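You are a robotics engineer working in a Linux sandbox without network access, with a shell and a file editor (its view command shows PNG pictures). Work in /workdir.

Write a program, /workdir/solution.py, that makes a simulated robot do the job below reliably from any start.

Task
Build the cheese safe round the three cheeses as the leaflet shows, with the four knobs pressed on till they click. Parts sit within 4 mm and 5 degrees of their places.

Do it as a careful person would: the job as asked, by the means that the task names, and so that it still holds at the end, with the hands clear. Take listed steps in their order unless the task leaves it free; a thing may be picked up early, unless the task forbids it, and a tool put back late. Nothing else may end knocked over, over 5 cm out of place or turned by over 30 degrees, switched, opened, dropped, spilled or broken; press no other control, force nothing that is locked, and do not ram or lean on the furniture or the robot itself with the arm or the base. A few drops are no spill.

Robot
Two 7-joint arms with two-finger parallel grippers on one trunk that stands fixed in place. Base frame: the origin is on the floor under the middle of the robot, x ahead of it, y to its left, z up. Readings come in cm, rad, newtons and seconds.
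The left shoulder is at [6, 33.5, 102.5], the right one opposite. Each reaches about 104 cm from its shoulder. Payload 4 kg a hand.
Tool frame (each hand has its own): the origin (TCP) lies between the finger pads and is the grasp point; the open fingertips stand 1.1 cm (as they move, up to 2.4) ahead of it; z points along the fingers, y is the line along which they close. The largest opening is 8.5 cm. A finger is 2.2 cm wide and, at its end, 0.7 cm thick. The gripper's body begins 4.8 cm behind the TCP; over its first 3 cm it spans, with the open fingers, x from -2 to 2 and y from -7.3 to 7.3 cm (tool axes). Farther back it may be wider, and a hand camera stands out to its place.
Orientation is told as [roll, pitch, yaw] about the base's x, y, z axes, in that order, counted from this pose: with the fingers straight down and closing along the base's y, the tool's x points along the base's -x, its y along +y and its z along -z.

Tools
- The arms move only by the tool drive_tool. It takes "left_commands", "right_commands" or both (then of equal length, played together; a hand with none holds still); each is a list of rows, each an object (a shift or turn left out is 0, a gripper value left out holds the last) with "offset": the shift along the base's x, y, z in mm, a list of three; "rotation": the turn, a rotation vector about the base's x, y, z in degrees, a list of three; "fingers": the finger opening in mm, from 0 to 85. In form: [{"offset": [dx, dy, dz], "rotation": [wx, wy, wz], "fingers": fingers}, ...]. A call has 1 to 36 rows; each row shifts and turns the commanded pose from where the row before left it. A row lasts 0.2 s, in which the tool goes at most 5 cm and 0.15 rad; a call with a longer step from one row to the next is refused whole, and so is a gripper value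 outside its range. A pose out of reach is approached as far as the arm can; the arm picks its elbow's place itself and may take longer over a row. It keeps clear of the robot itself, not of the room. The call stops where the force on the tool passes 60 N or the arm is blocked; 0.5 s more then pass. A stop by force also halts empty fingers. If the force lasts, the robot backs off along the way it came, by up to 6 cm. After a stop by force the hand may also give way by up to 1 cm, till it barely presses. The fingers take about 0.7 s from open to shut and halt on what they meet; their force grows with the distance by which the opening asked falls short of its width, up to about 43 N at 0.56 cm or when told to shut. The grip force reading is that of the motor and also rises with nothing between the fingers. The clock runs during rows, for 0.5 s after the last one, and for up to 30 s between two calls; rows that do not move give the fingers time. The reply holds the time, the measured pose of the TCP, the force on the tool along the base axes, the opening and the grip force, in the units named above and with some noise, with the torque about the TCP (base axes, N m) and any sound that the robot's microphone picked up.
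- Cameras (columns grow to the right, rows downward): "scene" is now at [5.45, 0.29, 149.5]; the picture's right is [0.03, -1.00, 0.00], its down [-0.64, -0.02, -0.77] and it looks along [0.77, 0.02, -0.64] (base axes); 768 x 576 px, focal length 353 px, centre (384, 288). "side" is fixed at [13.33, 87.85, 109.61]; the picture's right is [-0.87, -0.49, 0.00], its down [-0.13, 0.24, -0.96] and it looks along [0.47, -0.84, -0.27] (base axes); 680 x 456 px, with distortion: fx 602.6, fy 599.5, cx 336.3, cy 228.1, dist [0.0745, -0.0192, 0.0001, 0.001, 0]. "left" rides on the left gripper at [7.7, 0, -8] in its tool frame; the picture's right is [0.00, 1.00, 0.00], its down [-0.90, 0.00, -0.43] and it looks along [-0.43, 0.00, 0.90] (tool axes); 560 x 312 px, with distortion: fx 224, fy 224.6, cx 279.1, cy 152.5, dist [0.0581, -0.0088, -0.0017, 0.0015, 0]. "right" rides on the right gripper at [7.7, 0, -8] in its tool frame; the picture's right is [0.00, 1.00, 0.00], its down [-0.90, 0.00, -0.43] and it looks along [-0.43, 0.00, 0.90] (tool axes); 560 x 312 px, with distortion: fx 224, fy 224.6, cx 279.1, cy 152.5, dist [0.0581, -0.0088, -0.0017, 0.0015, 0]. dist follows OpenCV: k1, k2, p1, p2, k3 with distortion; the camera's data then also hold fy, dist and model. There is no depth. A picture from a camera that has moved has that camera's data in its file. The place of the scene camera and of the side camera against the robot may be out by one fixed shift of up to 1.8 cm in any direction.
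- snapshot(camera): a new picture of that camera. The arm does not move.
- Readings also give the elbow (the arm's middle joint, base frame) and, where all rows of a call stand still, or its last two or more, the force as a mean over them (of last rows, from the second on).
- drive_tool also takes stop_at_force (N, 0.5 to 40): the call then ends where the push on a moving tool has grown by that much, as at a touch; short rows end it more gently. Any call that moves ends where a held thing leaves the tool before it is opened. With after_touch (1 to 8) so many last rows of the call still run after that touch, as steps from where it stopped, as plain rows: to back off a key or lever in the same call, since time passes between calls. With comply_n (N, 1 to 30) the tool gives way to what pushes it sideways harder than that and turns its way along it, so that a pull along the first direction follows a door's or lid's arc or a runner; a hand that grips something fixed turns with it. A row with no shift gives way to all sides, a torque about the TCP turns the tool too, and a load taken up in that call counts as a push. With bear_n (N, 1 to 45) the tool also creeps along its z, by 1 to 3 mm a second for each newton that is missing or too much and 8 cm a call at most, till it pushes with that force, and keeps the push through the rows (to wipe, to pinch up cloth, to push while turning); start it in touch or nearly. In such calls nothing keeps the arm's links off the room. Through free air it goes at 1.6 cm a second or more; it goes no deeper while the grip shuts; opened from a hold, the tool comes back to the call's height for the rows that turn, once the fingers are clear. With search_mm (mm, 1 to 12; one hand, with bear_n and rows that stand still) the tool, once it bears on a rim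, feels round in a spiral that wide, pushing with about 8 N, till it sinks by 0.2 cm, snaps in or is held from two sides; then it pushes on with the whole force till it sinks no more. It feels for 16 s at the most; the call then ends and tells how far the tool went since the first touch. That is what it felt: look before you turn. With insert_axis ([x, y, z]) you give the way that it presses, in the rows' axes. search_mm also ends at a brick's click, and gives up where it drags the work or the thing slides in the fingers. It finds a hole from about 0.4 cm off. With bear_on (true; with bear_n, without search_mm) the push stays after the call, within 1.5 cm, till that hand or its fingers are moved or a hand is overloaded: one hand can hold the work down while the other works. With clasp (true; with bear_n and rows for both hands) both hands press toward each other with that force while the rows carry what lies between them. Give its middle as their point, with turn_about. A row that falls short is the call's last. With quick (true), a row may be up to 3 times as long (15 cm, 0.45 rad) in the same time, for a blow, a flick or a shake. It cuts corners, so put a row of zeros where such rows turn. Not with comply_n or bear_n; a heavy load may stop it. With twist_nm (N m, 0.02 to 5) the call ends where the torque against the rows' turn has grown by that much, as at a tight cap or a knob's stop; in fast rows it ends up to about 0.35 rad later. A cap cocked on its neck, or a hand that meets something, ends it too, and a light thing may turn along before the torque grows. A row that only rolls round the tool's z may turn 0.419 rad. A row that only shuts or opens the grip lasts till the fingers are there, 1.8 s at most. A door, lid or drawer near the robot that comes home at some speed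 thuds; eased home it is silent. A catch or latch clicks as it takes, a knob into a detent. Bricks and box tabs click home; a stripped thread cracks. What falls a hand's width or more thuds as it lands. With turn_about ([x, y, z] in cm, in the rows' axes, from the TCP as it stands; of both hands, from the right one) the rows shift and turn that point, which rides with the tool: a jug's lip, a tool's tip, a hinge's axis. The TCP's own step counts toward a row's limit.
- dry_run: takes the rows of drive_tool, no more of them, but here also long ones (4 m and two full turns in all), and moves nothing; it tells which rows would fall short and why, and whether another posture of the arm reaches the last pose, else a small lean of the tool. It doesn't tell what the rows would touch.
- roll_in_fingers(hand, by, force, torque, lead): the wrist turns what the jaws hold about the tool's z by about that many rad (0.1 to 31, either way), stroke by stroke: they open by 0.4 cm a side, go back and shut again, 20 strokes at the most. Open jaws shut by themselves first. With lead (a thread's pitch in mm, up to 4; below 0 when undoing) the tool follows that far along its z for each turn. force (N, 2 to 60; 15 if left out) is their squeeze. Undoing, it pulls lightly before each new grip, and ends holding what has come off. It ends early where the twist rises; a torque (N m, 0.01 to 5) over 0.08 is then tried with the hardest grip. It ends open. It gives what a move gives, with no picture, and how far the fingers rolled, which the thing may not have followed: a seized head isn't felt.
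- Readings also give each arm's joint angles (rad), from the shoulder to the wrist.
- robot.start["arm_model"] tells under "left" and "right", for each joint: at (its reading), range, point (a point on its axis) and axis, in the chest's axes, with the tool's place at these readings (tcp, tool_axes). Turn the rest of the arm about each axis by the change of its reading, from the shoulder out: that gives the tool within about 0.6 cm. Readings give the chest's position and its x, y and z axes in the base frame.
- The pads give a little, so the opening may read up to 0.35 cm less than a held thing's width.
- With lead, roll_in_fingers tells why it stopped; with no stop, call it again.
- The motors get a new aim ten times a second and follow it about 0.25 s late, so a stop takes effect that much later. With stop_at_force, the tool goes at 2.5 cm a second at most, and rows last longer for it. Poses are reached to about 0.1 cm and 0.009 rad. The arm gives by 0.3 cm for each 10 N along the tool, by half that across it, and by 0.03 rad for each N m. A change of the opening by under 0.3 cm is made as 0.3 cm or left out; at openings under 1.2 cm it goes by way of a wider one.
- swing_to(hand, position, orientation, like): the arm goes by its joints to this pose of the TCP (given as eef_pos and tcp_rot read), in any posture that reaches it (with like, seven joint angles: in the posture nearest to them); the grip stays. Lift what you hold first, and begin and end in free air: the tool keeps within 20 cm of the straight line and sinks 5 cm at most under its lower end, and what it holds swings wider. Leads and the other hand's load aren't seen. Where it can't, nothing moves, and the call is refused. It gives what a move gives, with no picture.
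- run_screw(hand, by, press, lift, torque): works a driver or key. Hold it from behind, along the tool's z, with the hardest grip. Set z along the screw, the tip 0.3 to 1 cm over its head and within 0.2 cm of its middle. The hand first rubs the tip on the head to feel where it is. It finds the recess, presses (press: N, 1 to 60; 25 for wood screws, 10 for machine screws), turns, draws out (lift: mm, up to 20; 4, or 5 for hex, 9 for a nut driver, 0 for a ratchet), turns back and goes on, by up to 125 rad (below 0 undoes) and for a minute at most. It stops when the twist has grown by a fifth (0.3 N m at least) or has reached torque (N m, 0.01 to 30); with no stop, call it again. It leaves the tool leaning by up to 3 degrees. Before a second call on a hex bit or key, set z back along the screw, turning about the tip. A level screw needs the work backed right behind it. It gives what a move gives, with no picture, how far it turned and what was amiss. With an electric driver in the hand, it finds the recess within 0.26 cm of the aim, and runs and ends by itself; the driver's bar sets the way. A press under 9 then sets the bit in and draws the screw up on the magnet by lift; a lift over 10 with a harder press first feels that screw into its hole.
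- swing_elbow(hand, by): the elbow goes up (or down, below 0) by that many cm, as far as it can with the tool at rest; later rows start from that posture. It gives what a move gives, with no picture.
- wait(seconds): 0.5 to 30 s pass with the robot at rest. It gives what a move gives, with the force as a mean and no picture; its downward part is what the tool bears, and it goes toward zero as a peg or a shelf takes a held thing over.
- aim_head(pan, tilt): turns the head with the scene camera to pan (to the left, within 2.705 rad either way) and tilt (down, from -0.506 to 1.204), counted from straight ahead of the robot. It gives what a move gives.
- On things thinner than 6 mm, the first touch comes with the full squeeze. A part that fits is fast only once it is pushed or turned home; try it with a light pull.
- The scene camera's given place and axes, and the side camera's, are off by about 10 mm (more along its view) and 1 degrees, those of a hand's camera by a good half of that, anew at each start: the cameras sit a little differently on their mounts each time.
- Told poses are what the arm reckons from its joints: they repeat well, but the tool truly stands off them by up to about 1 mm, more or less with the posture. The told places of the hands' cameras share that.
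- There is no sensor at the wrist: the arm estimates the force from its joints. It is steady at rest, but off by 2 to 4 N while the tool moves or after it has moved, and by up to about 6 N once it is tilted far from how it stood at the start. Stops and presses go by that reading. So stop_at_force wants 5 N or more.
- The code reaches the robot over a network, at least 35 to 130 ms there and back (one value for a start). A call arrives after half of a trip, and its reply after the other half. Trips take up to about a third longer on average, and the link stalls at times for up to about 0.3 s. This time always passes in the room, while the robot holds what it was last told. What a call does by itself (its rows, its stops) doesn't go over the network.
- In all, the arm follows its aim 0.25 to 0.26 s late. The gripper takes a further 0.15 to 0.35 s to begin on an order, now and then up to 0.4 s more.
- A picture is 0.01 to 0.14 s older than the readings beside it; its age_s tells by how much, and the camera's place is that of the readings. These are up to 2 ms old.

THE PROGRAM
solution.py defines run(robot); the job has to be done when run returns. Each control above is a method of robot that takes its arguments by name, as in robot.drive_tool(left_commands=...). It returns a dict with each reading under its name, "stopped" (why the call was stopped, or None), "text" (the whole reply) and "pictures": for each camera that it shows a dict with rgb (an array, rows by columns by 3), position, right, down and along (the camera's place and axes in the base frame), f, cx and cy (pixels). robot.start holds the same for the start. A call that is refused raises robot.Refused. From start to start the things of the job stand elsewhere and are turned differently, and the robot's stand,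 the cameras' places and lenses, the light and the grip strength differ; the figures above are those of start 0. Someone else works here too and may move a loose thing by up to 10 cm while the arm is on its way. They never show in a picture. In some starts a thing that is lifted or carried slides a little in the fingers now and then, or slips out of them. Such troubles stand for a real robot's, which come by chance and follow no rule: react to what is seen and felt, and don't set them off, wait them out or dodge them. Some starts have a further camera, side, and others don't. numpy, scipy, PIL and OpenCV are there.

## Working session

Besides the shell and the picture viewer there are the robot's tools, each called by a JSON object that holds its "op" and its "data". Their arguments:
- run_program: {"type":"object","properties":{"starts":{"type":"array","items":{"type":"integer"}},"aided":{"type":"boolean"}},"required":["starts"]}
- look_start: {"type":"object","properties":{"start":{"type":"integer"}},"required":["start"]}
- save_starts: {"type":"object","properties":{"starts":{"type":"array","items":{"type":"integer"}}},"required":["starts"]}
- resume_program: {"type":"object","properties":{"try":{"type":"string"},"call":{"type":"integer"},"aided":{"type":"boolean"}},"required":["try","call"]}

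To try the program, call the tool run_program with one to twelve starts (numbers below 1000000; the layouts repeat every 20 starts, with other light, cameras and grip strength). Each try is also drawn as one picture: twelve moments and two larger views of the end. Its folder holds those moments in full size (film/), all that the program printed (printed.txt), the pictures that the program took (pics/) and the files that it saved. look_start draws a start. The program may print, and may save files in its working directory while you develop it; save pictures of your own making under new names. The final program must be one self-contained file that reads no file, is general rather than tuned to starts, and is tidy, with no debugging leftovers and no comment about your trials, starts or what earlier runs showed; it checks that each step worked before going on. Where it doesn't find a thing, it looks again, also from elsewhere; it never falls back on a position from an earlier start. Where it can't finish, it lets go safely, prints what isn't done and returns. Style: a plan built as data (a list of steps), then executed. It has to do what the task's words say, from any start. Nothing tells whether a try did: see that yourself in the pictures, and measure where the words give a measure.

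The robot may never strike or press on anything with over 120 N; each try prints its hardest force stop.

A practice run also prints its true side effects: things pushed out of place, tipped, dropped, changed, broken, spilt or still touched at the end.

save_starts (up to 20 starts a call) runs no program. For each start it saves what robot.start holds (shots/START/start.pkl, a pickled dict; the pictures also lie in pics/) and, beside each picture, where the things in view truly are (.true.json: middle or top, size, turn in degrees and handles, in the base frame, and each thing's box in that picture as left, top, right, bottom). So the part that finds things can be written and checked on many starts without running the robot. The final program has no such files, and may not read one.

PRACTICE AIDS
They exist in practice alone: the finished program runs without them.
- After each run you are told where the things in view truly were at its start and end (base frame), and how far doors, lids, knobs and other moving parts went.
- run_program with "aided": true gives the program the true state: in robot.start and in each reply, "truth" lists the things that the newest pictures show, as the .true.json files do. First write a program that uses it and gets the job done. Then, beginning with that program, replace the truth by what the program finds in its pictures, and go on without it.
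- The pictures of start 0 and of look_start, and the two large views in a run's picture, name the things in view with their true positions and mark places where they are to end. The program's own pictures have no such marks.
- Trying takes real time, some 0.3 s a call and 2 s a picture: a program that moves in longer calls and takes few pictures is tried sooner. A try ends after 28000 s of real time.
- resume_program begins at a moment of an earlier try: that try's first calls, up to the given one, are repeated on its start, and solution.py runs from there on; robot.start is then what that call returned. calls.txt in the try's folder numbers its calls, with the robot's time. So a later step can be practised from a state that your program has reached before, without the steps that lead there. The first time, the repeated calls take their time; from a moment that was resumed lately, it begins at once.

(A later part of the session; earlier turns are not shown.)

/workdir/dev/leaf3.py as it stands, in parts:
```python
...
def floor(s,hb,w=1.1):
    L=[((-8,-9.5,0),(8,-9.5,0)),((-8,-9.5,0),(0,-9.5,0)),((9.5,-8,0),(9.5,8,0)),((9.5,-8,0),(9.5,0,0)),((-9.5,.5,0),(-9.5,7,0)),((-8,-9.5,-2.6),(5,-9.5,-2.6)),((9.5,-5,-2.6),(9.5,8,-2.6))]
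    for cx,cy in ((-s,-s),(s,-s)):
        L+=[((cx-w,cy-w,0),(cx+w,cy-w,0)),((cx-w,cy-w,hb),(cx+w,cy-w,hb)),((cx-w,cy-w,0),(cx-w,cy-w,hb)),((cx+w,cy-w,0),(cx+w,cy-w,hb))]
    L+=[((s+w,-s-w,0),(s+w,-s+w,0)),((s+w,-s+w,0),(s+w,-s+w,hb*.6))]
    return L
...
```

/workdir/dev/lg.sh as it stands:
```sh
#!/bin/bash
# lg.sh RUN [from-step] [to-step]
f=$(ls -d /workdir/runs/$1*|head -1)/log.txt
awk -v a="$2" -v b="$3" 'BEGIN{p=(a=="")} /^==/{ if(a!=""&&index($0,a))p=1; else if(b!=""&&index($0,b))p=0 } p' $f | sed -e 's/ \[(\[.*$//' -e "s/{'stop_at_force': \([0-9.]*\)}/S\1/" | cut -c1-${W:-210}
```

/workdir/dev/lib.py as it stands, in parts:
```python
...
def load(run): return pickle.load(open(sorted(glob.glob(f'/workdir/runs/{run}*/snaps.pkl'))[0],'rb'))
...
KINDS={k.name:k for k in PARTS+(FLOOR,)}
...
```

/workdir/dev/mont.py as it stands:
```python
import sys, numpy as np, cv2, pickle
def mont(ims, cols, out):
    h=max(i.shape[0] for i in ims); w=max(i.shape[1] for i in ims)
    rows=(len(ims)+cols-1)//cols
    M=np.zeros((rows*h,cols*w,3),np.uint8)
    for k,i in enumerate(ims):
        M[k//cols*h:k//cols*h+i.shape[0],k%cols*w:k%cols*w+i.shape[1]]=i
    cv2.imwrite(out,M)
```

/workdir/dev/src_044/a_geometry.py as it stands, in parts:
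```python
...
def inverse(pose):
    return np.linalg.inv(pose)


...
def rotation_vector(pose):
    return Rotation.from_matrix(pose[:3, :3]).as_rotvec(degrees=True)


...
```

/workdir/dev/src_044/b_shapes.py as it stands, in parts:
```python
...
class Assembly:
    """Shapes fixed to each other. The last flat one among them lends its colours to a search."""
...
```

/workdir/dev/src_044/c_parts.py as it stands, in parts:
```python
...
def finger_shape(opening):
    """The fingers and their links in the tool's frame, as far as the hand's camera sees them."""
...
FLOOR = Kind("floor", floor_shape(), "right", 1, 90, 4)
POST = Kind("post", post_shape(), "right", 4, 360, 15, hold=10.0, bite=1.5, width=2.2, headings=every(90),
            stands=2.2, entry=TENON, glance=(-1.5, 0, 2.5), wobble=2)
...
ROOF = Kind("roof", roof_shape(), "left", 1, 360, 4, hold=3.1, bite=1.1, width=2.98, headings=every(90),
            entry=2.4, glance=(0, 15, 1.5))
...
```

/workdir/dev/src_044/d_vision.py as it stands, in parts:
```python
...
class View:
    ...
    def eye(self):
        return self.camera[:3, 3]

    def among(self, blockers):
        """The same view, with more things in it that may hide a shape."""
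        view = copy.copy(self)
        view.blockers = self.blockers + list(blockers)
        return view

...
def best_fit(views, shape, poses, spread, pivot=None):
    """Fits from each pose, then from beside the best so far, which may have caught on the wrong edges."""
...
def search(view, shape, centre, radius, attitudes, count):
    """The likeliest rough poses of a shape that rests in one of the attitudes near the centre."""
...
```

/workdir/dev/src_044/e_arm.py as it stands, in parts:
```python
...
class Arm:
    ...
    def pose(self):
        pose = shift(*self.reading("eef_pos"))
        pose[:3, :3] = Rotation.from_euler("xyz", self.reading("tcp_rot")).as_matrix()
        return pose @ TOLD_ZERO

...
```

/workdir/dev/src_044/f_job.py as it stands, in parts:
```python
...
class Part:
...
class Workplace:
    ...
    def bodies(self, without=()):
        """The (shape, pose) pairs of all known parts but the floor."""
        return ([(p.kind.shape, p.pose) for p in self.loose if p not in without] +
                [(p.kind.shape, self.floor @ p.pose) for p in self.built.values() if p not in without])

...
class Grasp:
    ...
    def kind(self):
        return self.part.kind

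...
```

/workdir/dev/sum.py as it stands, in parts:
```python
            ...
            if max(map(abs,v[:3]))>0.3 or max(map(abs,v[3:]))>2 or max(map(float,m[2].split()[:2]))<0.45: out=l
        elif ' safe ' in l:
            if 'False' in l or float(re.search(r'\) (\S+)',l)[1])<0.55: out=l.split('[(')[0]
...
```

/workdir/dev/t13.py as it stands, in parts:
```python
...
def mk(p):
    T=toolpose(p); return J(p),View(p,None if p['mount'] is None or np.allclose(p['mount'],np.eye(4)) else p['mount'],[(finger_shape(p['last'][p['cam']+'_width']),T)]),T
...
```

```bash
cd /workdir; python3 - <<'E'
import re
p='dev/sum.py'; s=open(p).read()
s=s.replace("""        elif ' safe ' in l:""","""        elif ' side [' in l:
            m=re.search(r'\\[(.*?)\\] (\\S+)',l); v=[float(x) for x in m[1].replace('|','').split()]
            if max(map(abs,v[:3]))>0.3 or max(map(abs,v[3:]))>1.2 or float(m[2])<0.55: out=l
        elif ' grooves ' in l:
            m=re.search(r'\\[(.*?)\\]',l); v=[float(x) for x in m[1].replace('|','').split()]
            if 'False' in l or max(map(abs,v[:2]))>0.3: out=l
        elif ' safe ' in l:""")
open(p,'w').write(s)
E
python3 dev/sum.py 044 150
```

```text
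## 044_start42 ['elbows 39.39 41.61 calls 888 real 1199'] swings 1 snaps 4
   bring the floor within reach |  pulled 9.0 (52.37 5.46 74.00 y1.1 t0.0)
   find the posts, panels, door and knobs |  p18 recognise door []
   back panel |  p75 inspect [0.04 0.48 0.02 | 0.0 0.0 -0.3] 0.99
   right panel |  #528 t743 r [69.4, -28.74, 87.8] F [0.9, 0.3, -2.9] w 0.0 34.8 stopped in row 4 (right hand): the held thing left the tool; the commanded pose is now
   right panel |  TROUBLE Trouble('the right hand lost its part')
   right panel |  SLIP right panel tool (69.40 -28.74 87.80 y-90.4 t0.3) picked (69.38 -28.81 74.42 y-0.4 t0.1)
   right panel |  TRUTH []
   right panel |  p86 inspect [-0.03 0.52 0.04 | 0.0 0.0 -0.3] 0.95
   front right knob |  p117 held [-0.02 0.04 0.62 | -0.0 0.0 0.0] 0.55 0.80
   front right knob |  p118 held [-0.03 0.04 0.63 | 0.0 0.0 0.0] 0.49 0.80 2VIEWS
   cheeses -0.00,0.02,0.0(3) 0.04,-0.08,0.3(1) -0.07,-0.04,-0.1(3)
## 044_start44 ['elbows 39.59 46.31 calls 905 real 1298'] swings 0 snaps 4
   bring the floor within reach |  pulled 8.0 (68.77 -5.44 74.00 y2.0 t0.0)
   bring the floor within reach |  pulled 8.5 (59.50 -5.79 74.00 y3.0 t0.0)
   find the posts, panels, door and knobs |  p20 recognise door []
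   find the posts, panels, door and knobs |  p21 recognise door []
   find the posts, panels, door and knobs |  p22 recognise door []
   front right post |  p44 inspect [0.04 -0.02 -0.01 | 0.0 0.0 2.7] 0.78
   right panel |  p81 near panel [-0.08 1.42 0.17 | 0.0 0.0 -0.0] 0.79 (72.25 -36.58 74.47 y-6.8 t0.6)
   door |  p97 side [-0.35 0.09 0.11 | -0.0 -0.2 0.0] 0.63 0.63 0.63 0.63 0.62 -> [-0.00 0.00 -0.00 | 0.0 -0.0 -0.0]
   back left knob |  p103 near knob [1.45 -0.23 -0.02 | 0.0 0.0 0.0] 0.65 (54.39 -26.59 74.36 y-0.0 t0.0)
   back left knob |  p107 inspect [0.14 0.08 0.03 | 0.0 0.0 -0.0] 0.49
   back left knob |  p108 inspect [-0.08 -0.51 0.09 | 0.0 0.0 0.0] 0.58
   back right knob |  p109 near knob [1.64 -0.06 0.03 | 0.0 0.0 0.0] 0.82 (52.66 -41.99 74.38 y-0.0 t0.0)
   front left knob |  p115 near knob [1.61 -0.14 0.02 | 0.0 0.0 0.0] 0.77 (53.29 -36.87 74.38 y-0.0 t0.0)
   front right knob |  p121 near knob [1.66 -0.15 -0.04 | 0.0 0.0 0.0] 0.64 (53.80 -31.75 74.32 y-0.0 t0.0)
   cheeses 0.04,-0.02,0.0(6) -0.11,-0.13,0.5(1) -0.05,0.02,0.1(3)
## 044_start45 ['elbows 43.21 43.49 calls 863 real 1140'] swings 4 snaps 4
   find the posts, panels, door and knobs |  p16 recognise door []
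   camembert |  #311 t430 l 51.15000000000002 [35.47, 39.84, 77.25] F [0.0, -0.3, 1.9] w 5.41 0.0 stopped in row 1 (left hand): the held thing left the tool; the com
   left panel |  p65 inspect [-0.03 0.51 0.05 | 0.0 0.0 -0.2] 0.92
   right panel |  p81 inspect [-0.05 0.52 0.07 | 0.0 0.0 -0.0] 0.84
   door |  p88 twoview [-0.06 0.03 0.36 | -3.7 2.0 0.2] 0.76 (58.20 -28.59 74.64 y9.8 t4.0) last 0.92
   cheeses 0.05,-0.03,-0.0(11) 0.05,-0.05,0.1(1) -0.09,-0.07,-0.3(2)
## 044_start46 ['elbows 35.9 51.2 calls 921 real 1211'] swings 4 snaps 4
   find the posts, panels, door and knobs |  p15 recognise door []
   find the posts, panels, door and knobs |  p16 recognise door []
   camembert |  #307 t439 l [41.83, 27.86, 77.58] F [1.0, -0.5, -0.2] w 5.25 1.0 stopped in row 1 (left hand): the held thing left the tool; the commanded pose is no
   back panel |  p74 inspect [0.03 -0.55 0.07 | 0.0 0.0 -0.2] 0.80
   front right knob |  p111 near knob NONE 0.00 0.00 0.00 0.00 0.00
   front right knob |  p115 near knob [-0.21 0.01 -0.16 | 0.0 0.0 0.0] 0.53 (43.36 -44.59 74.24 y-0.0 t0.0)
   front right knob |  p116 twoview [-0.09 -0.01 0.00 | 0.0 0.0 0.0] 0.50 (43.27 -44.60 74.24 y-0.0 t0.0) last 0.53
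   front right knob |  PUTDOWN (41.39 -46.85 74.40 y0.0 t0.0)
   front right knob |  p119 SURVEY [('upright', '(41.61 -46.78 74.46 y-0.0 t0.0)')] []
   cheeses 0.02,0.04,-0.0(9) 0.01,-0.11,-0.3(3) 0.01,0.05,-0.1(2)
## 044_start47 ['elbows 38.08 46.21 calls 892 real 1187'] swings 1 snaps 4
   front right post |  p35 held [-0.10 0.02 0.42 | -0.1 1.1 -0.0] 0.70 0.86
   front right post |  p36 held [-0.06 0.00 0.40 | -0.0 1.0 -0.1] 0.59 0.71 2VIEWS
   door |  p90 side [-0.04 -0.11 0.40 | -0.0 1.0 0.0] 0.68 0.68 0.68 0.68 0.68 -> [0.00 0.00 0.37 | 0.0 0.0 0.0]
   back left knob |  TROUBLE Trouble('the fingers met something on their way to the knob')
   back left knob |  p102 inspect [-0.11 0.27 0.04 | 0.0 0.0 0.0] 0.59
   front left knob |  p108 near knob [0.31 0.01 0.01 | 0.0 0.0 0.0] 0.46 (48.16 -47.91 74.40 y-0.0 t0.0)
   front right knob |  p113 near knob [2.52 -1.97 0.05 | 0.0 0.0 0.0] 0.74 (47.00 -40.04 74.39 y-0.0 t0.0)
   front right knob |  PUTDOWN (46.19 -40.18 74.40 y-0.0 t0.0)
   front right knob |  p118 SURVEY [('upright', '(46.19 -40.21 74.50 y-0.0 t0.0)')] []
   front right knob |  p123 inspect [0.36 -0.21 0.01 | 0.0 0.0 0.0] 0.76
   cheeses 0.03,0.01,0.0(6) 0.01,-0.07,0.1(1) -0.07,-0.01,0.5(1)
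## 044_start48 ['elbows 44.4 45.59 calls 879 real 1173'] swings 3 snaps 4
   find the posts, panels, door and knobs |  p16 recognise door []
   find the posts, panels, door and knobs |  p17 recognise door []
   back left post |  pulled 3.0 (53.74 4.62 74.00 y5.3 t0.0)
   back panel |  p77 inspect [0.00 0.59 0.03 | 0.0 0.0 -0.4] 0.78
   cheeses -0.09,0.00,0.0(8) 0.02,-0.02,0.2(3) 0.10,-0.06,-0.1(2)
## 044_start52 ['elbows 42.91 43.21 calls 876 real 1217'] swings 2 snaps 4
   find the posts, panels, door and knobs |  p16 recognise door []
   find the posts, panels, door and knobs |  p17 recognise door []
   blue cheese wedge |  p52 inspect [0.06 -0.24 -0.01 | 0.0 0.0 0.2] 0.85
   blue cheese wedge |  p53 inspect [0.04 -0.24 0.03 | 0.0 0.0 0.5] 0.73
   door |  p93 twoview [-0.03 -0.38 -0.19 | 1.9 2.9 -0.1] 0.83 (63.14 -27.61 74.44 y-12.2 t3.1) last 0.91
   back left knob |  p102 held [0.36 0.03 -0.28 | -0.1 -0.0 -0.0] 0.74 0.74
   back left knob |  p103 held [0.40 0.03 -0.34 | -0.1 -0.0 -0.0] 0.71 0.73 2VIEWS
   cheeses -0.00,0.06,-0.0(6) 0.06,-0.24,0.2(1) 0.04,-0.24,0.5(1) 0.07,-0.22,0.2(1) 0.05,-0.20,0.3(1) 0.02,-0.01,-0.3(3)
## 044_start54 ['elbows 42.2 47.71 calls 820 real 1183'] swings 4 snaps 4
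   find the posts, panels, door and knobs |  p16 recognise door []
   find the posts, panels, door and knobs |  p17 recognise door []
   cheeses -0.06,0.03,-0.0(3) -0.03,-0.03,0.1(1) 0.00,-0.12,-0.2(3)
## 044_start55 ['elbows 40.1 45.3 calls 1012 real 1322'] swings 2 snaps 4
   bring the floor within reach |  pulled 9.5 (53.21 4.89 74.00 y-12.1 t0.0)
   find the posts, panels, door and knobs |  p18 recognise door []
   find the posts, panels, door and knobs |  p19 recognise door []
   back panel |  #494 t687 r [64.32, -29.02, 87.86] F [1.3, 2.3, -1.8] w 0.0 23.9 stopped in row 4 (right hand): the held thing left the tool; the commanded pose is n
   back panel |  TROUBLE Trouble('the right hand lost its part')
   back panel |  SLIP back panel tool (64.33 -29.02 87.86 y-101.0 t5.1) picked (64.26 -28.62 74.46 y-11.2 t1.2)
   back panel |  TRUTH []
   back panel |  p77 side [-0.05 0.02 0.31 | -0.0 -0.1 0.0] 0.77 0.77 0.77 0.77 0.77 -> [-0.00 0.00 0.31 | -0.0 0.0 -0.0]
   back panel |  p80 inspect [-0.01 0.54 0.03 | 0.0 0.0 0.4] 0.93
   back left knob |  #706 t989 r [49.74, -18.09, 94.92] F [2.3, 1.5, 0.1] w 0.0 22.2 stopped in row 5 (right hand): the held thing left the tool; the commanded pose is no
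   back left knob |  TROUBLE Trouble('the right hand lost its part')
   back left knob |  SLIP back left knob tool (49.75 -18.08 94.93 y-179.6 t10.3) picked (50.07 -18.08 74.47 y-0.0 t0.0)
   back left knob |  TRUTH []
   back left knob |  p110 SURVEY [('upright', '(47.03 -33.36 74.41 y-0.0 t0.0)')] []
   back left knob |  p113 SURVEY [('upright', '(50.19 -18.08 74.41 y-0.0 t0.0)')] []
   back left knob |  p116 SURVEY [('upright', '(48.04 -28.25 74.42 y-0.0 t0.0)')] []
   back left knob |  p119 SURVEY [('upright', '(49.03 -23.17 74.42 y-0.0 t0.0)')] []
   back left knob |  p124 inspect [-0.00 0.08 -0.07 | 0.0 0.0 0.0] 0.54
   cheeses 0.02,0.08,0.0(5) -0.03,-0.01,0.4(3) -0.08,0.03,0.1(1)
## 044_start56 ['elbows 40.91 37.7 calls 880 real 1215'] swings 0 snaps 4
   bring the floor within reach |  pulled 6.0 (63.14 1.60 74.00 y-2.1 t0.0)
   bring the floor within reach |  pulled 7.5 (54.73 1.89 74.00 y-1.8 t0.0)
   find the posts, panels, door and knobs |  p20 recognise door []
   find the posts, panels, door and knobs |  p21 recognise door []
   back panel |  p79 inspect [0.03 0.64 0.03 | 0.0 0.0 -0.0] 0.69
   right panel |  p87 inspect [0.03 -0.63 0.06 | 0.0 0.0 -0.1] 0.84
   door |  p94 twoview [0.02 -0.26 0.10 | 3.4 0.5 -0.4] 0.89 (72.85 -29.78 74.66 y0.5 t3.8) last 0.92
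   door |  p95 side [-0.41 0.04 0.34 | -0.0 -0.4 -0.0] 0.63 0.63 0.63 0.63 0.62 -> [-0.41 0.00 0.34 | 0.0 -0.0 -0.0]
   door |  p97 side [0.43 -0.04 -0.04 | -0.0 -1.7 -0.0] 0.62 0.61 0.61 0.61 0.61 -> [0.01 0.00 0.33 | -0.0 -1.7 0.0]
   back left knob |  p105 inspect [0.45 0.07 0.07 | 0.0 0.0 0.0] 0.52
   cheeses 0.03,-0.00,0.0(6) -0.03,-0.07,-0.2(1) -0.07,0.04,0.2(3)
## 044_start57 ['elbows 41.11 46.4 calls 855 real 1083'] swings 4 snaps 4
   find the posts, panels, door and knobs |  p16 recognise door []
   find the posts, panels, door and knobs |  p17 recognise door []
   left panel |  p67 inspect [-0.06 0.46 0.04 | 0.0 0.0 0.0] 0.96
   back panel |  p72 side [0.33 0.01 -0.03 | -0.0 -0.5 0.0] 0.71 0.70 0.70 0.70 0.70 -> [-0.00 0.00 -0.00 | 0.0 -0.0 -0.0]
   door |  p91 side [0.35 0.09 -0.02 | 0.0 -0.0 -0.0] 0.58 0.58 0.58 0.58 0.58 -> [-0.00 0.00 -0.00 | 0.0 -0.0 -0.0]
   door |  p93 side [0.35 0.11 0.11 | 0.0 -0.7 -0.0] 0.66 0.66 0.66 0.65 0.65 -> [-0.00 0.00 -0.00 | 0.0 -0.0 -0.0]
   cheeses -0.02,0.04,-0.0(7) -0.01,-0.06,0.2(1) -0.06,-0.02,-0.5(1)
## 044_start59 ['elbows 39.91 45.59 calls 906 real 1224'] swings 0 snaps 4
   bring the floor within reach |  pulled 6.0 (57.69 -0.52 74.00 y0.6 t0.0)
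   find the posts, panels, door and knobs |  p18 recognise door []
   find the posts, panels, door and knobs |  p19 recognise door []
   front left post |  p34 held [-0.12 -0.01 0.54 | -0.0 -0.4 0.1] 0.55 0.90
   front left post |  p35 held [-0.11 -0.01 0.52 | -0.0 -0.4 0.2] 0.64 0.87 2VIEWS
   back panel |  #484 t687 r [65.02, -30.64, 87.99] F [-1.1, -1.1, 0.2] w 0.0 23.9 stopped in row 4 (right hand): the held thing left the tool; the commanded pose is 
   back panel |  TROUBLE Trouble('the right hand lost its part')
   back panel |  SLIP back panel tool (65.01 -30.64 87.97 y-89.9 t15.2) picked (65.27 -30.43 74.33 y-0.0 t1.5)
   back panel |  TRUTH []
   back panel |  p76 side [-0.39 -0.06 0.27 | 0.0 0.0 -0.0] 0.82 0.79 0.79 0.78 0.78 -> [-0.00 0.00 -0.00 | -0.0 0.0 -0.0]
   back panel |  p78 side [-0.45 -0.04 0.27 | 0.0 -0.5 -0.0] 0.78 0.78 0.78 0.77 0.77 -> [-0.45 0.00 -0.00 | -0.0 0.0 -0.0]
   back panel |  p79 grooves True [0.10 -0.39 7.92 | 0.0 -0.3 -0.1]
   back panel |  p80 grooves True [0.07 -0.37 0.25 | 0.1 -0.1 0.1]
   right panel |  p84 side [-0.16 0.08 0.55 | -0.0 0.6 0.0] 0.82 0.82 0.82 0.82 0.82 -> [-0.00 0.00 0.55 | 0.0 -0.0 -0.0]
   back left knob |  p107 inspect [0.46 0.01 0.06 | 0.0 0.0 0.0] 0.65
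   back right knob |  p108 near knob NONE 0.00 0.00 0.00 0.00 0.00
   cheeses 0.01,-0.01,0.0(3) 0.03,-0.07,0.3(1) -0.06,0.02,0.1(3)
```

View /workdir/runs/044_start55/film.png

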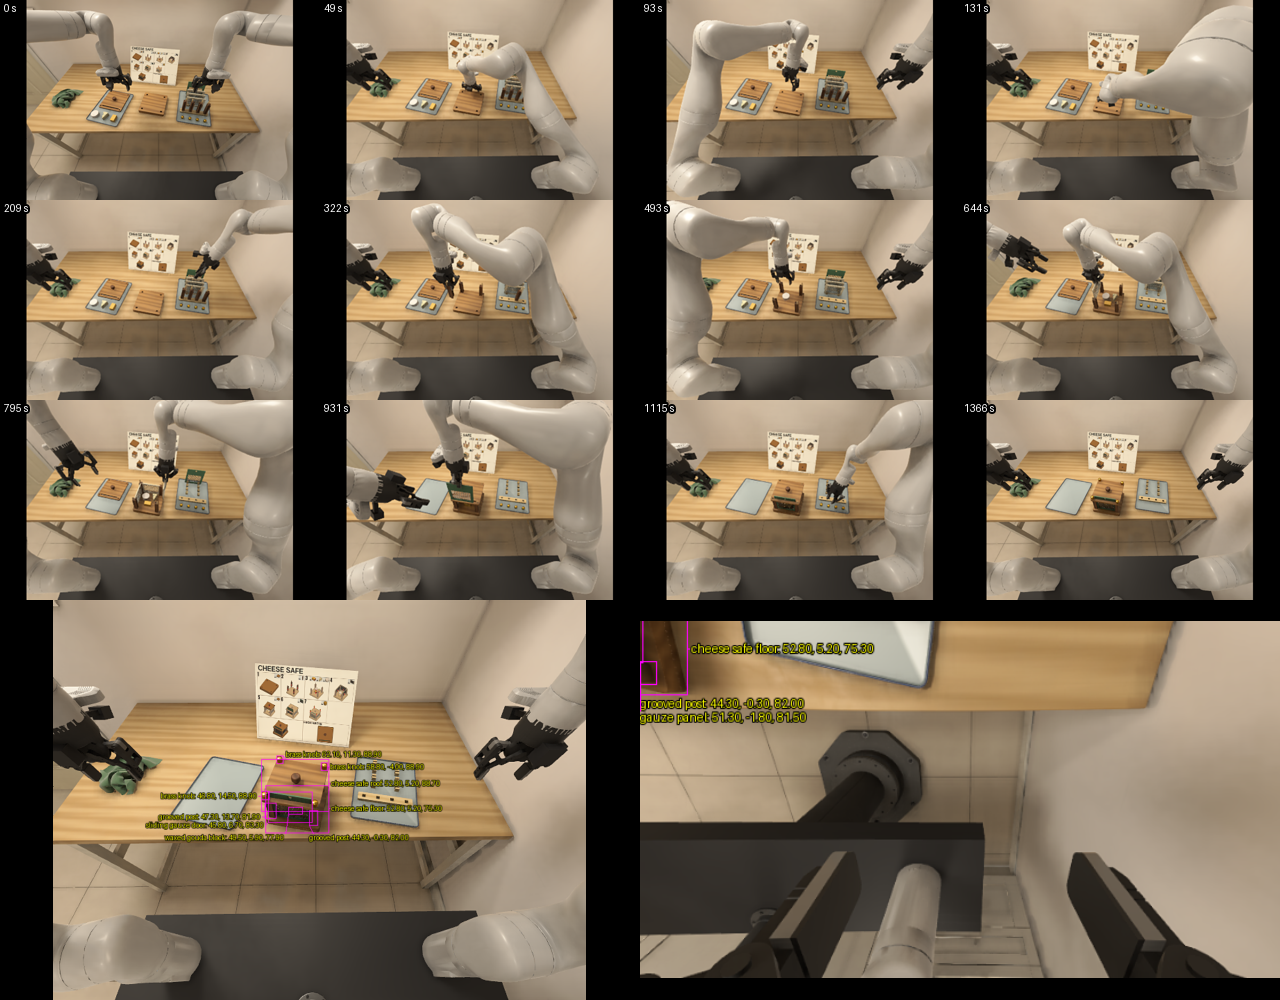

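```bash
cd /workdir; W=230 dev/lg.sh 044_start44 "find the floor" "calibrate the left"; W=230 dev/lg.sh 044_start56 "find the floor" "calibrate the left"; W=230 dev/lg.sh 044_start47 "back left knob" "back right knob"
```

```text
== find the floor  (call 6, 6 s real)
  p0 hints ['floor 68,-8:0.77', 'floor 69,21:0.49']
  p1 safe True (68.34 -5.71 74.00 y2.0 t0.0) 0.76 0.76 0.76 0.76 0.76 []
== bring the floor within reach  (call 12, 11 s real)
    #21 t40 r S12 [79.38, -5.38, 76.85] F [1.1, -0.1, -0.9] w 8.51 0.1 stopped in row 9 (right hand): the force on the tool changed by as much as was asked; the commanded pose now lies on the row's line, as far along as t {'stoppe
  p3 safe True (68.77 -5.44 74.00 y2.0 t0.0) 0.84 0.84 0.84 0.84 0.84 []
  pulled 8.0 (68.77 -5.44 74.00 y2.0 t0.0)
    #36 t62 r S12 [79.68, -5.15, 75.86] F [2.3, -1.2, 0.5] w 8.51 0.5  
    #37 t66 r S25 [70.38, -5.28, 76.25] F [3.8, -0.6, 0.7] w 8.51 0.3  
  p5 safe True (59.50 -5.79 74.00 y3.0 t0.0) 0.77 0.77 0.77 0.77 0.77 []
  pulled 8.5 (59.50 -5.79 74.00 y3.0 t0.0)
== find the floor  (call 5, 6 s real)
  p0 hints ['floor 62,3:0.80', 'floor 64,30:0.46']
  p1 safe True (62.45 0.97 74.00 y-2.2 t0.0) 0.89 0.89 0.89 0.89 0.89 []
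== bring the floor within reach  (call 11, 11 s real)
    #20 t42 r S12 [73.52, 0.54, 77.87] F [-0.8, -0.7, -0.1] w 8.51 0.4 stopped in row 9 (right hand): the force on the tool changed by as much as was asked; the commanded pose now lies on the row's line, as far along as t {'stoppe
  p3 safe True (63.14 1.60 74.00 y-2.1 t0.0) 0.83 0.83 0.83 0.82 0.82 []
  pulled 6.0 (63.14 1.60 74.00 y-2.1 t0.0)
    #35 t64 r S12 [74.19, 1.1, 76.09] F [0.4, -0.1, 2.5] w 8.51 0.0  
    #36 t68 r S25 [65.83, 1.44, 76.21] F [2.5, 1.4, 2.1] w 8.51 0.2  
  p5 safe True (54.73 1.89 74.00 y-1.8 t0.0) 0.83 0.83 0.83 0.83 0.83 []
  pulled 7.5 (54.73 1.89 74.00 y-1.8 t0.0)
== press on the back left knob  (call 620, 921 s real)
  choose (44.03 -38.29 74.42 y-0.0 t0.0) pick h45 lean 10 pitch 0 -> h60 cost 2.0 seat
  p96 near knob [0.48 0.25 -0.02 | 0.0 0.0 0.0] 0.78 (44.52 -38.04 74.39 y-0.0 t0.0)
  p96 rack (51.31 -38.10 74.40 y21.9 t0.0) 1.00 1.00 1.00 1.00 1.00
  choose (44.52 -38.04 74.39 y-0.0 t0.0) pick h45 lean 10 pitch 0 -> h60 cost 2.0 seat
  p97 near knob [-0.03 -0.03 -0.04 | 0.0 0.0 0.0] 0.78 (44.48 -38.06 74.35 y-0.0 t0.0)
  p97 rack (51.29 -38.11 74.40 y21.9 t0.0) 0.99 0.99 0.99 0.99 0.99
    #634 t875 r S12 [44.38, -38.38, 78.47] F [0.1, 0.1, 3.1] w 3.83 0.0 stopped in row 6 (right hand): the force on the tool changed by as much as was asked; the commanded pose now lies on the row's line, as far along as t {'stopp
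    #635 t876 r S12 [44.43, -38.4, 78.48] F [-0.7, -1.4, 1.3] w 3.83 0.0 stopped in row 4 (right hand): the force on the tool changed by as much as was asked; the commanded pose now lies on the row's line, as far along as t {'stop
  TROUBLE Trouble('the fingers met something on their way to the knob')
== press on the back left knob  (call 640, 940 s real)
  choose (45.98 -43.13 74.41 y-0.0 t0.0) pick h45 lean 10 pitch 0 -> h60 cost 2.0 seat
  p98 near knob [0.42 0.26 -0.06 | 0.0 0.0 0.0] 0.74 (46.41 -42.86 74.35 y-0.0 t0.0)
  p98 rack (51.27 -38.10 74.40 y21.9 t0.0) 0.99 0.99 0.99 0.99 0.99
    #647 t891 r S12 [46.18, -43.02, 77.21] F [2.3, -0.6, 0.2] w 3.89 0.0  
  p99 twoview [0.02 0.01 0.04 | 0.0 0.0 0.0] 0.77 (46.43 -42.85 74.40 y-0.0 t0.0) last 0.78
    squeeze #653 0.000 -> w 2.03 F 41.8 [46.18, -43.02, 77.26]
  p100 held [0.03 0.01 -0.01 | 0.0 -0.0 0.0] 0.77 0.77
  p100 safe True (58.49 -4.95 74.00 y-15.2 t0.0) 0.76 0.75 0.75 0.75 0.75 []
    #663 t912 r S8.0 [67.92, 0.29, 91.19] F [0.4, -1.9, -0.7] w 2.03 41.8  
    #664 t914 r S8.0 [67.93, 0.28, 90.77] F [1.1, -1.4, 2.2] w 2.03 41.4  
  p101 safe True (58.48 -4.95 74.00 y-15.3 t0.0) 0.84 0.83 0.83 0.83 0.83 []
  p101 inspect [-0.04 0.05 -0.04 | 0.0 0.0 0.0] 0.67
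    #681 t934 r  [67.73, 0.64, 92.15] F [-0.5, -0.9, 17.7] w 0.0 32.1  {'heard': 'snap'}
  p102 safe True (58.58 -4.92 74.00 y-15.3 t0.0) 0.84 0.84 0.84 0.84 0.83 []
  p102 inspect [-0.11 0.27 0.04 | 0.0 0.0 0.0] 0.59
```

```bash
cd /workdir; ls runs/044_start44; cat runs/044_start44/printed.txt; head -c 1500 runs/044_start44/calls.txt; ls shots/0; cat dev/ov.py
```

```text
calls.txt
film
film.png
log.txt
pics
printed.txt
snaps.pkl
solution.py
states.pkl
The cheese safe is built.
1 6.9 s swing_to
2 7.7 s drive_tool
3 8.4 s drive_tool
4 15.5 s swing_to
5 16.2 s drive_tool
6 17.3 s aim_head
7 18.4 s wait
8 18.4 s snapshot
9 21.5 s drive_tool
10 22.6 s drive_tool
11 23.7 s wait
12 23.7 s snapshot
13 27.6 s drive_tool
14 28.7 s drive_tool
15 29.8 s wait
16 29.8 s snapshot
17 31.6 s drive_tool
18 34.7 s drive_tool
19 36.5 s drive_tool
20 37.6 s drive_tool
21 40.1 s drive_tool
22 41.8 s drive_tool
23 43.0 s drive_tool
24 44.7 s drive_tool
25 45.7 s wait
26 45.8 s snapshot
27 47.3 s drive_tool
28 49.6 s drive_tool
29 50.6 s drive_tool
30 51.6 s wait
31 51.7 s snapshot
32 52.7 s drive_tool
33 55.8 s drive_tool
34 58.4 s drive_tool
35 59.5 s drive_tool
36 61.8 s drive_tool
37 66.2 s drive_tool
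38 67.9 s drive_tool
39 69.8 s drive_tool
40 71.9 s drive_tool
41 72.9 s wait
42 73.0 s snapshot
43 75.2 s drive_tool
44 78.3 s drive_tool
45 79.3 s drive_tool
46 82.0 s drive_tool
47 83.5 s drive_tool
48 84.3 s drive_tool
49 85.3 s wait
50 85.4 s snapshot
51 87.1 s drive_tool
52 89.5 s drive_tool
53 90.4 s drive_tool
54 91.5 s wait
55 91.5 s snapshot
56 93.1 s drive_tool
57 95.4 s drive_tool
58 96.3 s drive_tool
59 97.4 s wait
60 97.4 s snapshot
61 99.1 s drive_tool
62 101.0 s drive_tool
63 101.9 s drive_tool
64 103.0 s wait
65 103.0 s snapshot
66 104.9 s drive_tool
67 107.2 s drive_tool
68 108.4 s drive_tool
69 109.3 s drive_tool
70 110.3 s wait
71 110.4 s snapshot
72 112.1 s drive_tool
73 114.6 s drive_tool
74 115.5 s drive_tool
75 116.6 s wait
76 116.6 s snapshot
77 pics
start.pkl
"""ov.py scale cols RUN:idx[:kind][:truth] ... overlays of the program's belief (taken from the NEXT picture's record) or of the truth"""
import sys; sys.path.insert(0,'/workdir/dev')
from lib import *
ims=[]; C={}
for a in sys.argv[3:]:
    f=a.split(':'); S=C.setdefault(f[0],load(f[0])); k=int(f[1]); p=S[k]; q=S[min(k+1,len(S)-1)]
    v=View(p,p['mount'])
    items=[(n,T) for n,T in q['loose']]+[(n,q['floor']@T) for n,T in q['built']]+([('floor',q['floor'])] if q['floor'] is not None else [])
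    if 'truth' in f: items=truthposes(p['truth'])
    if 'held' in p and 'truth' not in f: items.append((p['held'][0],toolpose(p)@p['held'][2]))
    if 'side' in p and 'truth' not in f: items.append((p['side'][0]+'face',p['side'][3]@p['side'][2]))
    if len(f)>2 and f[2]: items=[x for x in items if x[0] in f[2].split(',')]
    ims.append(overlay(v,[(SHAPES[n],T) for n,T in items],sc=float(sys.argv[1]),label=a[4:]))
mont(ims,int(sys.argv[2]),'/workdir/view/a.png')
```

```bash
cd /workdir; grep -H "SLIP" runs/*/log.txt | sed -e 's#runs/##; s#/log.txt:##' | cut -c1-170; echo; ls -d runs/* | sed 's#runs/##' | tr '\n' ' '
```

```text
029_start4  SLIP back right knob tool (53.76 -32.06 91.29 y-134.8 t0.4) picked (53.76 -32.02 74.46 y-0.0 t0.0)
030_start12  SLIP front left knob tool (38.85 -24.94 91.20 y-89.7 t0.3) picked (38.95 -24.94 74.35 y-0.0 t0.0)
030_start13  SLIP back panel tool (55.78 -29.88 87.77 y-82.9 t0.1) picked (55.78 -29.94 74.42 y7.1 t0.1)
030_start6  SLIP back right knob tool (40.41 -46.20 91.20 y-90.2 t0.5) picked (40.46 -46.20 74.36 y-0.0 t0.0)
037_start12  SLIP roof tool (54.84 34.37 93.16 y-99.7 t0.2) picked (54.82 34.43 74.52 y-9.6 t0.0)
037_start16  SLIP door tool (73.61 -30.20 91.26 y-89.4 t0.2) picked (72.83 -30.12 74.56 y0.9 t3.5)
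037_start6  SLIP back left knob tool (38.19 -39.76 93.84 y89.8 t0.2) picked (38.24 -39.80 74.55 y-0.0 t0.0)
042_start41  SLIP right panel tool (58.40 -32.78 87.67 y-90.6 t0.5) picked (58.34 -32.81 74.37 y-0.5 t0.4)
042_start57  SLIP back right knob tool (33.50 -36.07 92.26 y45.0 t9.4) picked (33.21 -36.31 74.49 y-0.0 t0.0)
044_start42  SLIP right panel tool (69.40 -28.74 87.80 y-90.4 t0.3) picked (69.38 -28.81 74.42 y-0.4 t0.1)
044_start55  SLIP back panel tool (64.33 -29.02 87.86 y-101.0 t5.1) picked (64.26 -28.62 74.46 y-11.2 t1.2)
044_start55  SLIP back left knob tool (49.75 -18.08 94.93 y-179.6 t10.3) picked (50.07 -18.08 74.47 y-0.0 t0.0)
044_start59  SLIP back panel tool (65.01 -30.64 87.97 y-89.9 t15.2) picked (65.27 -30.43 74.33 y-0.0 t1.5)

002_start10 003_start10 004_start10 005_start10 007_start4 008_start31 009_start31 010_start1 010_start3 010_start5 010_start6 011_start10 011_start18 012_start31 013_start31 014_start31 015_start31 016_start31 017_start31 018_start31 019_start31 020_start31 021_start31 022_start31 023_start31 024_start0 024_start10 024_start3 024_start5 025_start0 026_start0 027_start5 028_start0 028_start10 028_start17 028_start2 028_start3 028_start5 029_start0 029_start17 029_start3 029_start4 030_start1 030_start11 030_start12 030_start13 030_start14 030_start15 030_start16 030_start18 030_start6 030_start7 030_start8 030_start9 031_start14 032_start14 033_start14 034_start14 035_start14 036_start14 037_start12 037_start16 037_start19 037_start22 037_start25 037_start4 037_start6 037_start7 038_start7 039_start6 040_start25 041_start25 042_start40 042_start41 042_start42 042_start43 042_start48 042_start49 042_start50 042_start51 042_start53 042_start55 042_start57 042_start58 043_start42 044_start42 044_start44 044_start45 044_start46 044_start47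 044_start48 044_start52 044_start54 044_start55 044_start56 044_start57 044_start59 
```

```bash
cd /workdir; cat dev/lib.py; cat dev/t39.py; cat dev/t13.py | head -40; cat dev/x_door.py
```

```text
import glob, pickle, sys, os
for f in sorted(glob.glob('/workdir/dev/src/*.py')): exec(compile(open(f).read(),f,'exec'))
sys.path.insert(0,'/workdir/dev')
from mont import mont
np.set_printoptions(precision=3,suppress=True,linewidth=200)
def tilt_of(pose): return np.degrees(np.arccos(np.clip(abs(pose[2, 2]), 0, 1)))
def load(run): return pickle.load(open(sorted(glob.glob(f'/workdir/runs/{run}*/snaps.pkl'))[0],'rb'))
def TT(truth,name): return [t for t in truth if name in t['name']]
def toolpose(p):
    h=p['cam']; T=shift(*p['last'][h+'_eef_pos']); T[:3,:3]=Rotation.from_euler('xyz',p['last'][h+'_tcp_rot']).as_matrix()@np.diag([-1.,1,-1]); return T
def tpose(t,dyaw=90): return shift(*t['centre'][:2],t['foot_top_z'][0])@turn(z=t['yaw']+dyaw)
def overlay(v,items,sc=2,crop=None,pad=25,flip=True,label=None):
    im=v.image[:,:,::-1].clip(0,255).astype(np.uint8); px=[v.edges(s,T)[1] for s,T in items]; o=np.zeros(2)
    if crop:
        a=np.concatenate(px) if sum(map(len,px)) else v.size[None]/2; c=(a.min(0)+a.max(0))/2 if crop is True or len(crop)==2 else np.array(crop[2:]); wh=(a.max(0)-a.min(0)+2*pad) if crop is True else np.array(crop[:2])
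        wh=np.minimum(wh,v.size).astype(int); o=np.clip(c-wh/2,0,v.size-wh).astype(int); im=im[o[1]:o[1]+wh[1],o[0]:o[0]+wh[0]]
    im=cv2.resize(im,None,fx=sc,fy=sc,interpolation=cv2.INTER_CUBIC)
    for k,a in enumerate(px):
        for q in a: cv2.circle(im,tuple((((q-o+.5)*sc-.5)*16).astype(int).tolist()),20,[(0,255,0),(255,255,0),(255,0,255),(0,0,255)][k%4],-1,cv2.LINE_AA,4)
    if flip and v.size[1]==312: im=im[::-1,::-1].copy()
    if label is not None: cv2.putText(im,str(label),(5,18),0,.55,(0,255,255),1)
    return im
NAMES={'floor':'floor','post':'post','panel':'panel','door':'door','knob':'knob','roof':'roof','camembert':'camembert','wedge':'wedge','gouda':'gouda'}
def truthposes(T):
    out=[]
    for k in NAMES:
        for t in TT(T,k):
            P=tpose(t,0 if k in('post','wedge','gouda','camembert') else 90)
            if k=='door' and t['tilt']==3: P=P@shift(-.35)@turn(y=3)
            out.append((k,P))
    return out
SHAPES={k.name:k.shape for k in PARTS+(FLOOR,)}
KINDS={k.name:k for k in PARTS+(FLOOR,)}
SHAPES.update(panelface=PANEL.face,doorface=DOOR.face)
"""side fits again, with perturbed beliefs"""
import sys,time; sys.path.insert(0,'/workdir/dev')
from t13 import *
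S=load(sys.argv[1]); rng=np.random.default_rng(0)
def six(T): return '[%5.2f %5.2f %5.2f | %4.1f]'%(*T[:3,3],rotation_vector(T)[1])
_bf=best_fit; L=[]
import lib
def bf(*a):
    r=_bf(*a); L.append(r); return r
lib.__dict__['best_fit']=bf
for k,p in enumerate(S):
    if 'side' not in p: continue
    n,ih,r,tool,taken=p['side']; j,v,T=mk(p); kind=KINDS[n]
    if (tool@ih)[2,3]<80: continue
    v=v.among(j.bodies()+[(finger_shape(.5),tool)]); out=[]
    for dx,dz,a in ((0,0,0),(1.2,0,0),(-1.2,-.8,0),(0,0,17),(0.3,0.5,-33)):
        g=Grasp(n,Part(kind,tool),tool,tool); g.in_hand=g.pads@shift(dx,0,dz)@turn(y=a)@inverse(g.pads)@taken
        t=time.time(); g.seen_from_side(v,tool); t=time.time()-t; pads=tool@g.pads
        out.append(six(inverse(pads)@L[-1].pose@inverse(tool@taken)@pads)+' %.2f'%L[-1].support)
    print(k,n,*out,'%.1fs'%t)
import sys,time; sys.path.insert(0,'/workdir/dev')
from lib import *
class J(Job):
    def __init__(s,p):
        s.floor=p['floor']; s.loose=[Part(KINDS[n],T) for n,T in p['loose']]; s.built={k:Part(KINDS[n],T) for k,(n,T) in enumerate(p['built'])}
def mk(p):
    T=toolpose(p); return J(p),View(p,None if p['mount'] is None or np.allclose(p['mount'],np.eye(4)) else p['mount'],[(finger_shape(p['last'][p['cam']+'_width']),T)]),T
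def ps(T): return '(%.2f %.2f %.2f y%.1f t%.1f)'%(*T[:3,3],yaw_of(T),tilt_of(T))
if __name__=='__main__':
  S=load('024_start3'); ims=[]
  for k in (36,37,38):
    p=S[k]; j,v,T=mk(p); bl=[(SHAPES[p['held'][0]],T@p['held'][2])] if 'held' in p else []
    print(k,ps(j.floor),TT(p['truth'],'floor')[0]['centre'],TT(p['truth'],'floor')[0]['yaw'])
    for r in (0,1):
        j.floor=p['floor']; t=time.time(); j.see_safe(v,r,bl); print(r,ps(j.floor),time.time()-t)
        if k>36: ims.append(overlay(v,[(FLOOR.shape,j.floor)]+[(q.kind.shape,j.floor@q.pose) for q in j.frame()],sc=1.7,label='%d r%d'%(k,r)))
  mont(ims,2,'/workdir/view/a.png')
PLAN[:]=PLAN[:[s.what for s in PLAN].index('slide in the door')+1]
```

```bash
cd /workdir; cat > dev/t44.py <<'E'
"""side fits: plain, and with the camera anchored on the safe"""
import sys,time; sys.path.insert(0,'/workdir/dev')
from t13 import *
import lib
def six(T): return '[%5.2f %5.2f %5.2f | %4.1f]'%(*T[:3,3],rotation_vector(T)[1])
R=[]
for run in sys.argv[1:]:
  S=load(run)
  for k,p in enumerate(S):
    if 'side' not in p: continue
    n,ih,r,tool,taken=p['side']; j,v,T=mk(p); kind=KINDS[n]; j.floor=S[k+2]['floor']
    g=Grasp(n,Part(kind,tool),tool,tool); pads=tool@g.pads; pane=tool@taken
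    v0=v.among([(finger_shape(.5),tool)])
    v=v0.among(j.bodies())
    def side(v):
        s=best_fit([v],kind.face,[pane,tool@r],[0.8,0.05,0.6,0,3,0],pads); return inverse(pads)@s.pose@inverse(pane)@pads,s.support
    a,sa=side(v)
    frame=[q for q in j.built.values() if q.kind in(POST,ROOF)]
    shape=Assembly([(FLOOR.shape,np.eye(4))]+[(q.kind.shape,q.pose) for q in frame])
    vs=v0.among(j.bodies(frame)+[(kind.shape,pane)])
    # the camera turns about itself
    s=best_fit([vs],shape,[j.floor],[0.03,0.03,0.1,0.4,0.4,0.4],vs.camera)
    v2=copy.copy(v); v2.camera=j.floor@inverse(s.pose)@v.camera
    b,sb=side(v2); R.append((a[0,3],b[0,3],a[2,3],b[2,3],rotation_vector(a)[1],rotation_vector(b)[1]))
    print(run[-2:],k,n[:4],six(a),'%.2f'%sa,six(b),'%.2f'%sb,'safe %.2f'%s.support,rotation_vector(inverse(v.camera)@v2.camera).round(2))
R=np.array(R); print(np.sqrt((R**2).mean(0)),abs(R).max(0),np.median(R,0))
E
time python3 dev/t44.py 044_start56 044_start57 044_start59 044_start44 044_start47
```

```text
56 66 pane [-0.11  0.03  0.15 | -0.3] 0.84 [ 0.01 -0.01  0.15 |  0.1] 0.84 safe 0.72 [-0.01  0.18  0.39]
56 68 pane [-0.13  0.01  0.18 | -0.5] 0.81 [ 0.02 -0.03  0.20 | -0.3] 0.82 safe 0.71 [-0.02  0.19  0.25]
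56 74 pane [-0.19  0.00  0.04 | -0.4] 0.76 [-0.06  0.03 -0.09 |  0.1] 0.77 safe 0.70 [-0.11  0.09  0.61]
56 76 pane [-0.20 -0.00  0.08 | -0.4] 0.77 [-0.01  0.05 -0.11 | -0.2] 0.76 safe 0.72 [-0.06  0.04  0.54]
56 82 pane [-0.15  0.00  0.18 | -0.1] 0.87 [-0.05 -0.01  0.15 |  0.5] 0.88 safe 0.73 [-0.08  0.13  0.6 ]
56 84 pane [-0.16  0.02  0.21 | -0.2] 0.82 [-0.01  0.01  0.18 |  0.4] 0.83 safe 0.71 [-0.06 -0.07  0.59]
56 95 door [-0.41  0.04  0.33 | -0.3] 0.63 [-0.31  0.08  0.20 | -0.1] 0.64 safe 0.79 [-0.1   0.19  0.2 ]
56 97 door [ 0.05 -0.07  0.27 | -1.6] 0.61 [ 0.13 -0.03  0.23 | -0.9] 0.61 safe 0.78 [0.01 0.13 0.74]
57 62 pane [ 0.14 -0.09  0.13 | -0.1] 0.81 [ 0.04 -0.06  0.02 | -0.3] 0.81 safe 0.67 [-0.09 -0.12 -0.23]
57 64 pane [ 0.14 -0.04  0.20 | -0.2] 0.71 [ 0.01 -0.01  0.07 | -0.4] 0.70 safe 0.71 [-0.1  -0.14 -0.16]
57 70 pane [ 0.22  0.07  0.01 | -0.4] 0.73 [ 0.04  0.04 -0.07 | -0.6] 0.73 safe 0.69 [-0.18 -0.15 -0.02]
57 72 pane [ 0.34  0.03  0.02 | -0.9] 0.69 [ 0.12 -0.00 -0.06 | -1.1] 0.70 safe 0.73 [-0.22 -0.11  0.03]
57 78 pane [ 0.17 -0.05  0.16 | -0.4] 0.77 [ 0.01 -0.02 -0.01 | -0.3] 0.79 safe 0.70 [-0.14 -0.13 -0.11]
57 80 pane [ 0.17 -0.01  0.19 | -0.3] 0.81 [ 0.01  0.06  0.06 |  0.1] 0.79 safe 0.70 [-0.09 -0.15  0.03]
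57 91 door [ 0.39  0.05 -0.04 | -0.1] 0.58 [ 0.23  0.07 -0.09 | -0.2] 0.58 safe 0.74 [-0.17 -0.14 -0.1 ]
57 93 door [ 0.39  0.06  0.08 | -0.8] 0.65 [ 0.23  0.04  0.01 | -0.9] 0.65 safe 0.74 [-0.15 -0.19 -0.03]
59 65 pane [-0.16  0.06 -0.22 | -0.0] 0.80 [-0.02 -0.04 -0.13 |  0.1] 0.80 safe 0.74 [0.13 0.24 0.05]
59 67 pane [-0.13  0.06 -0.20 |  0.0] 0.79 [-0.02 -0.03 -0.06 | -0.1] 0.81 safe 0.74 [0.17 0.18 0.04]
59 76 pane [-0.38 -0.06  0.30 | -0.3] 0.78 [-0.16 -0.00  0.30 |  0.3] 0.81 safe 0.73 [0.07 0.26 0.44]
59 78 pane [-0.45 -0.04  0.27 | -0.5] 0.78 [-0.20  0.00  0.25 | -0.0] 0.76 safe 0.71 [0.07 0.19 0.54]
59 84 pane [-0.14  0.08  0.56 |  0.3] 0.82 [-0.02 -0.00  0.70 |  0.8] 0.82 safe 0.74 [0.17 0.14 0.39]
59 86 pane [-0.12  0.16  0.58 |  0.1] 0.80 [ 0.04 -0.01  0.67 |  0.4] 0.81 safe 0.70 [0.16 0.23 0.22]
59 97 door [-0.24  0.00  0.04 | -0.3] 0.62 [-0.05  0.05 -0.08 | -0.3] 0.64 safe 0.78 [-0.04  0.25 -0.04]
59 99 door [-0.27 -0.00  0.16 |  0.4] 0.63 [-0.05  0.04  0.07 |  0.5] 0.62 safe 0.77 [-0.03  0.25 -0.01]
44 67 pane [-0.15  0.01  0.00 | -0.0] 0.79 [-0.13 -0.05  0.03 |  0.3] 0.79 safe 0.75 [0.08 0.08 0.29]
44 69 pane [-0.15  0.03  0.04 | -0.1] 0.73 [-0.11 -0.02  0.11 |  0.1] 0.75 safe 0.73 [0.09 0.06 0.32]
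44 75 pane [-0.23 -0.01  0.05 |  0.0] 0.82 [-0.12 -0.00  0.06 |  0.7] 0.80 safe 0.73 [0.02 0.06 0.55]
44 77 pane [-0.28  0.02  0.09 | -0.5] 0.84 [-0.06  0.05  0.02 | -0.2] 0.82 safe 0.73 [0.01 0.1  0.51]
44 84 pane [-0.14  0.05  0.08 | -0.0] 0.83 [-0.11 -0.01  0.17 |  0.5] 0.83 safe 0.76 [0.1  0.09 0.36]
44 86 pane [-0.15  0.03  0.05 | -0.1] 0.82 [-0.03 -0.05  0.14 |  0.1] 0.80 safe 0.73 [0.11 0.14 0.32]
44 97 door [-0.33  0.08  0.11 | -0.1] 0.63 [-0.38  0.20  0.15 |  0.2] 0.63 safe 0.76 [0.01 0.19 0.38]
44 99 door [-0.26  0.07  0.23 |  0.5] 0.65 [-0.09  0.12  0.13 |  0.7] 0.64 safe 0.75 [-0.03  0.2   0.36]
47 61 pane [ 0.08 -0.06 -0.10 | -0.4] 0.76 [ 0.09 -0.08 -0.15 | -0.1] 0.76 safe 0.62 [-0.05  0.06  0.29]
47 63 pane [ 0.08 -0.02 -0.07 | -0.2] 0.72 [ 0.13 -0.05 -0.05 |  0.0] 0.71 safe 0.63 [0.01 0.07 0.28]
47 69 pane [-0.04  0.02 -0.10 |  0.0] 0.74 [-0.06  0.01 -0.15 |  0.6] 0.73 safe 0.65 [-0.03 -0.03  0.64]
47 71 pane [ 0.14 -0.05 -0.11 | -0.9] 0.67 [ 0.12 -0.02 -0.20 | -0.5] 0.65 safe 0.66 [-0.05 -0.07  0.7 ]
47 77 pane [ 0.12  0.00 -0.07 | -0.4] 0.81 [ 0.07  0.01 -0.08 |  0.1] 0.81 safe 0.69 [-0.01 -0.02  0.48]
47 79 pane [ 0.07  0.01 -0.08 | -0.3] 0.77 [ 0.12 -0.00 -0.07 |  0.1] 0.76 safe 0.67 [0.   0.06 0.34]
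47 90 door [-0.07 -0.07  0.37 |  1.0] 0.68 [-0.04 -0.07  0.31 |  0.6] 0.68 safe 0.73 [-0.07  0.01  0.44]
47 92 door [-0.03 -0.03  0.42 |  0.7] 0.73 [-0.02 -0.01  0.36 |  0.1] 0.74 safe 0.68 [-0.04 -0.01  0.48]
[0.218 0.122 0.213 0.213 0.478 0.436] [0.448 0.383 0.58  0.701 1.553 1.1  ] [-0.127 -0.018  0.086  0.063 -0.211  0.065]
real	0m12.759s
user	0m12.258s
sys	0m0.293s
```

```bash
cd /workdir; cat dev/t37.py; python3 dev/t37.py 044_start56:95 044_start56:95:o 044_start56:97 044_start56:97:o 044_start44:97 044_start44:97:o
```

```text
"""t37.py RUN:idx ... crops of side views"""
import sys; sys.path.insert(0,'/workdir/dev')
from lib import *
ims=[]; C={}
for a in sys.argv[1:]:
    f=a.split(':'); S=C.setdefault(f[0],load(f[0])); p=S[int(f[1])]; v=View(p,p['mount']); n,ih,r,tool,_=p['side']
    T=tool@r; c=v.project(apply(T,(0,0,6)))
    ims.append(overlay(v,[(KINDS[n].face,T)][:len(f)-2],sc=4,crop=(150,130,*c),label=a) if len(f)>2 else overlay(v,[(Shape().line((0,0,0),(0,0,.1)),T)],sc=4,crop=(150,130,*c),label=a))
mont(ims,3,'/workdir/view/a.png')
```

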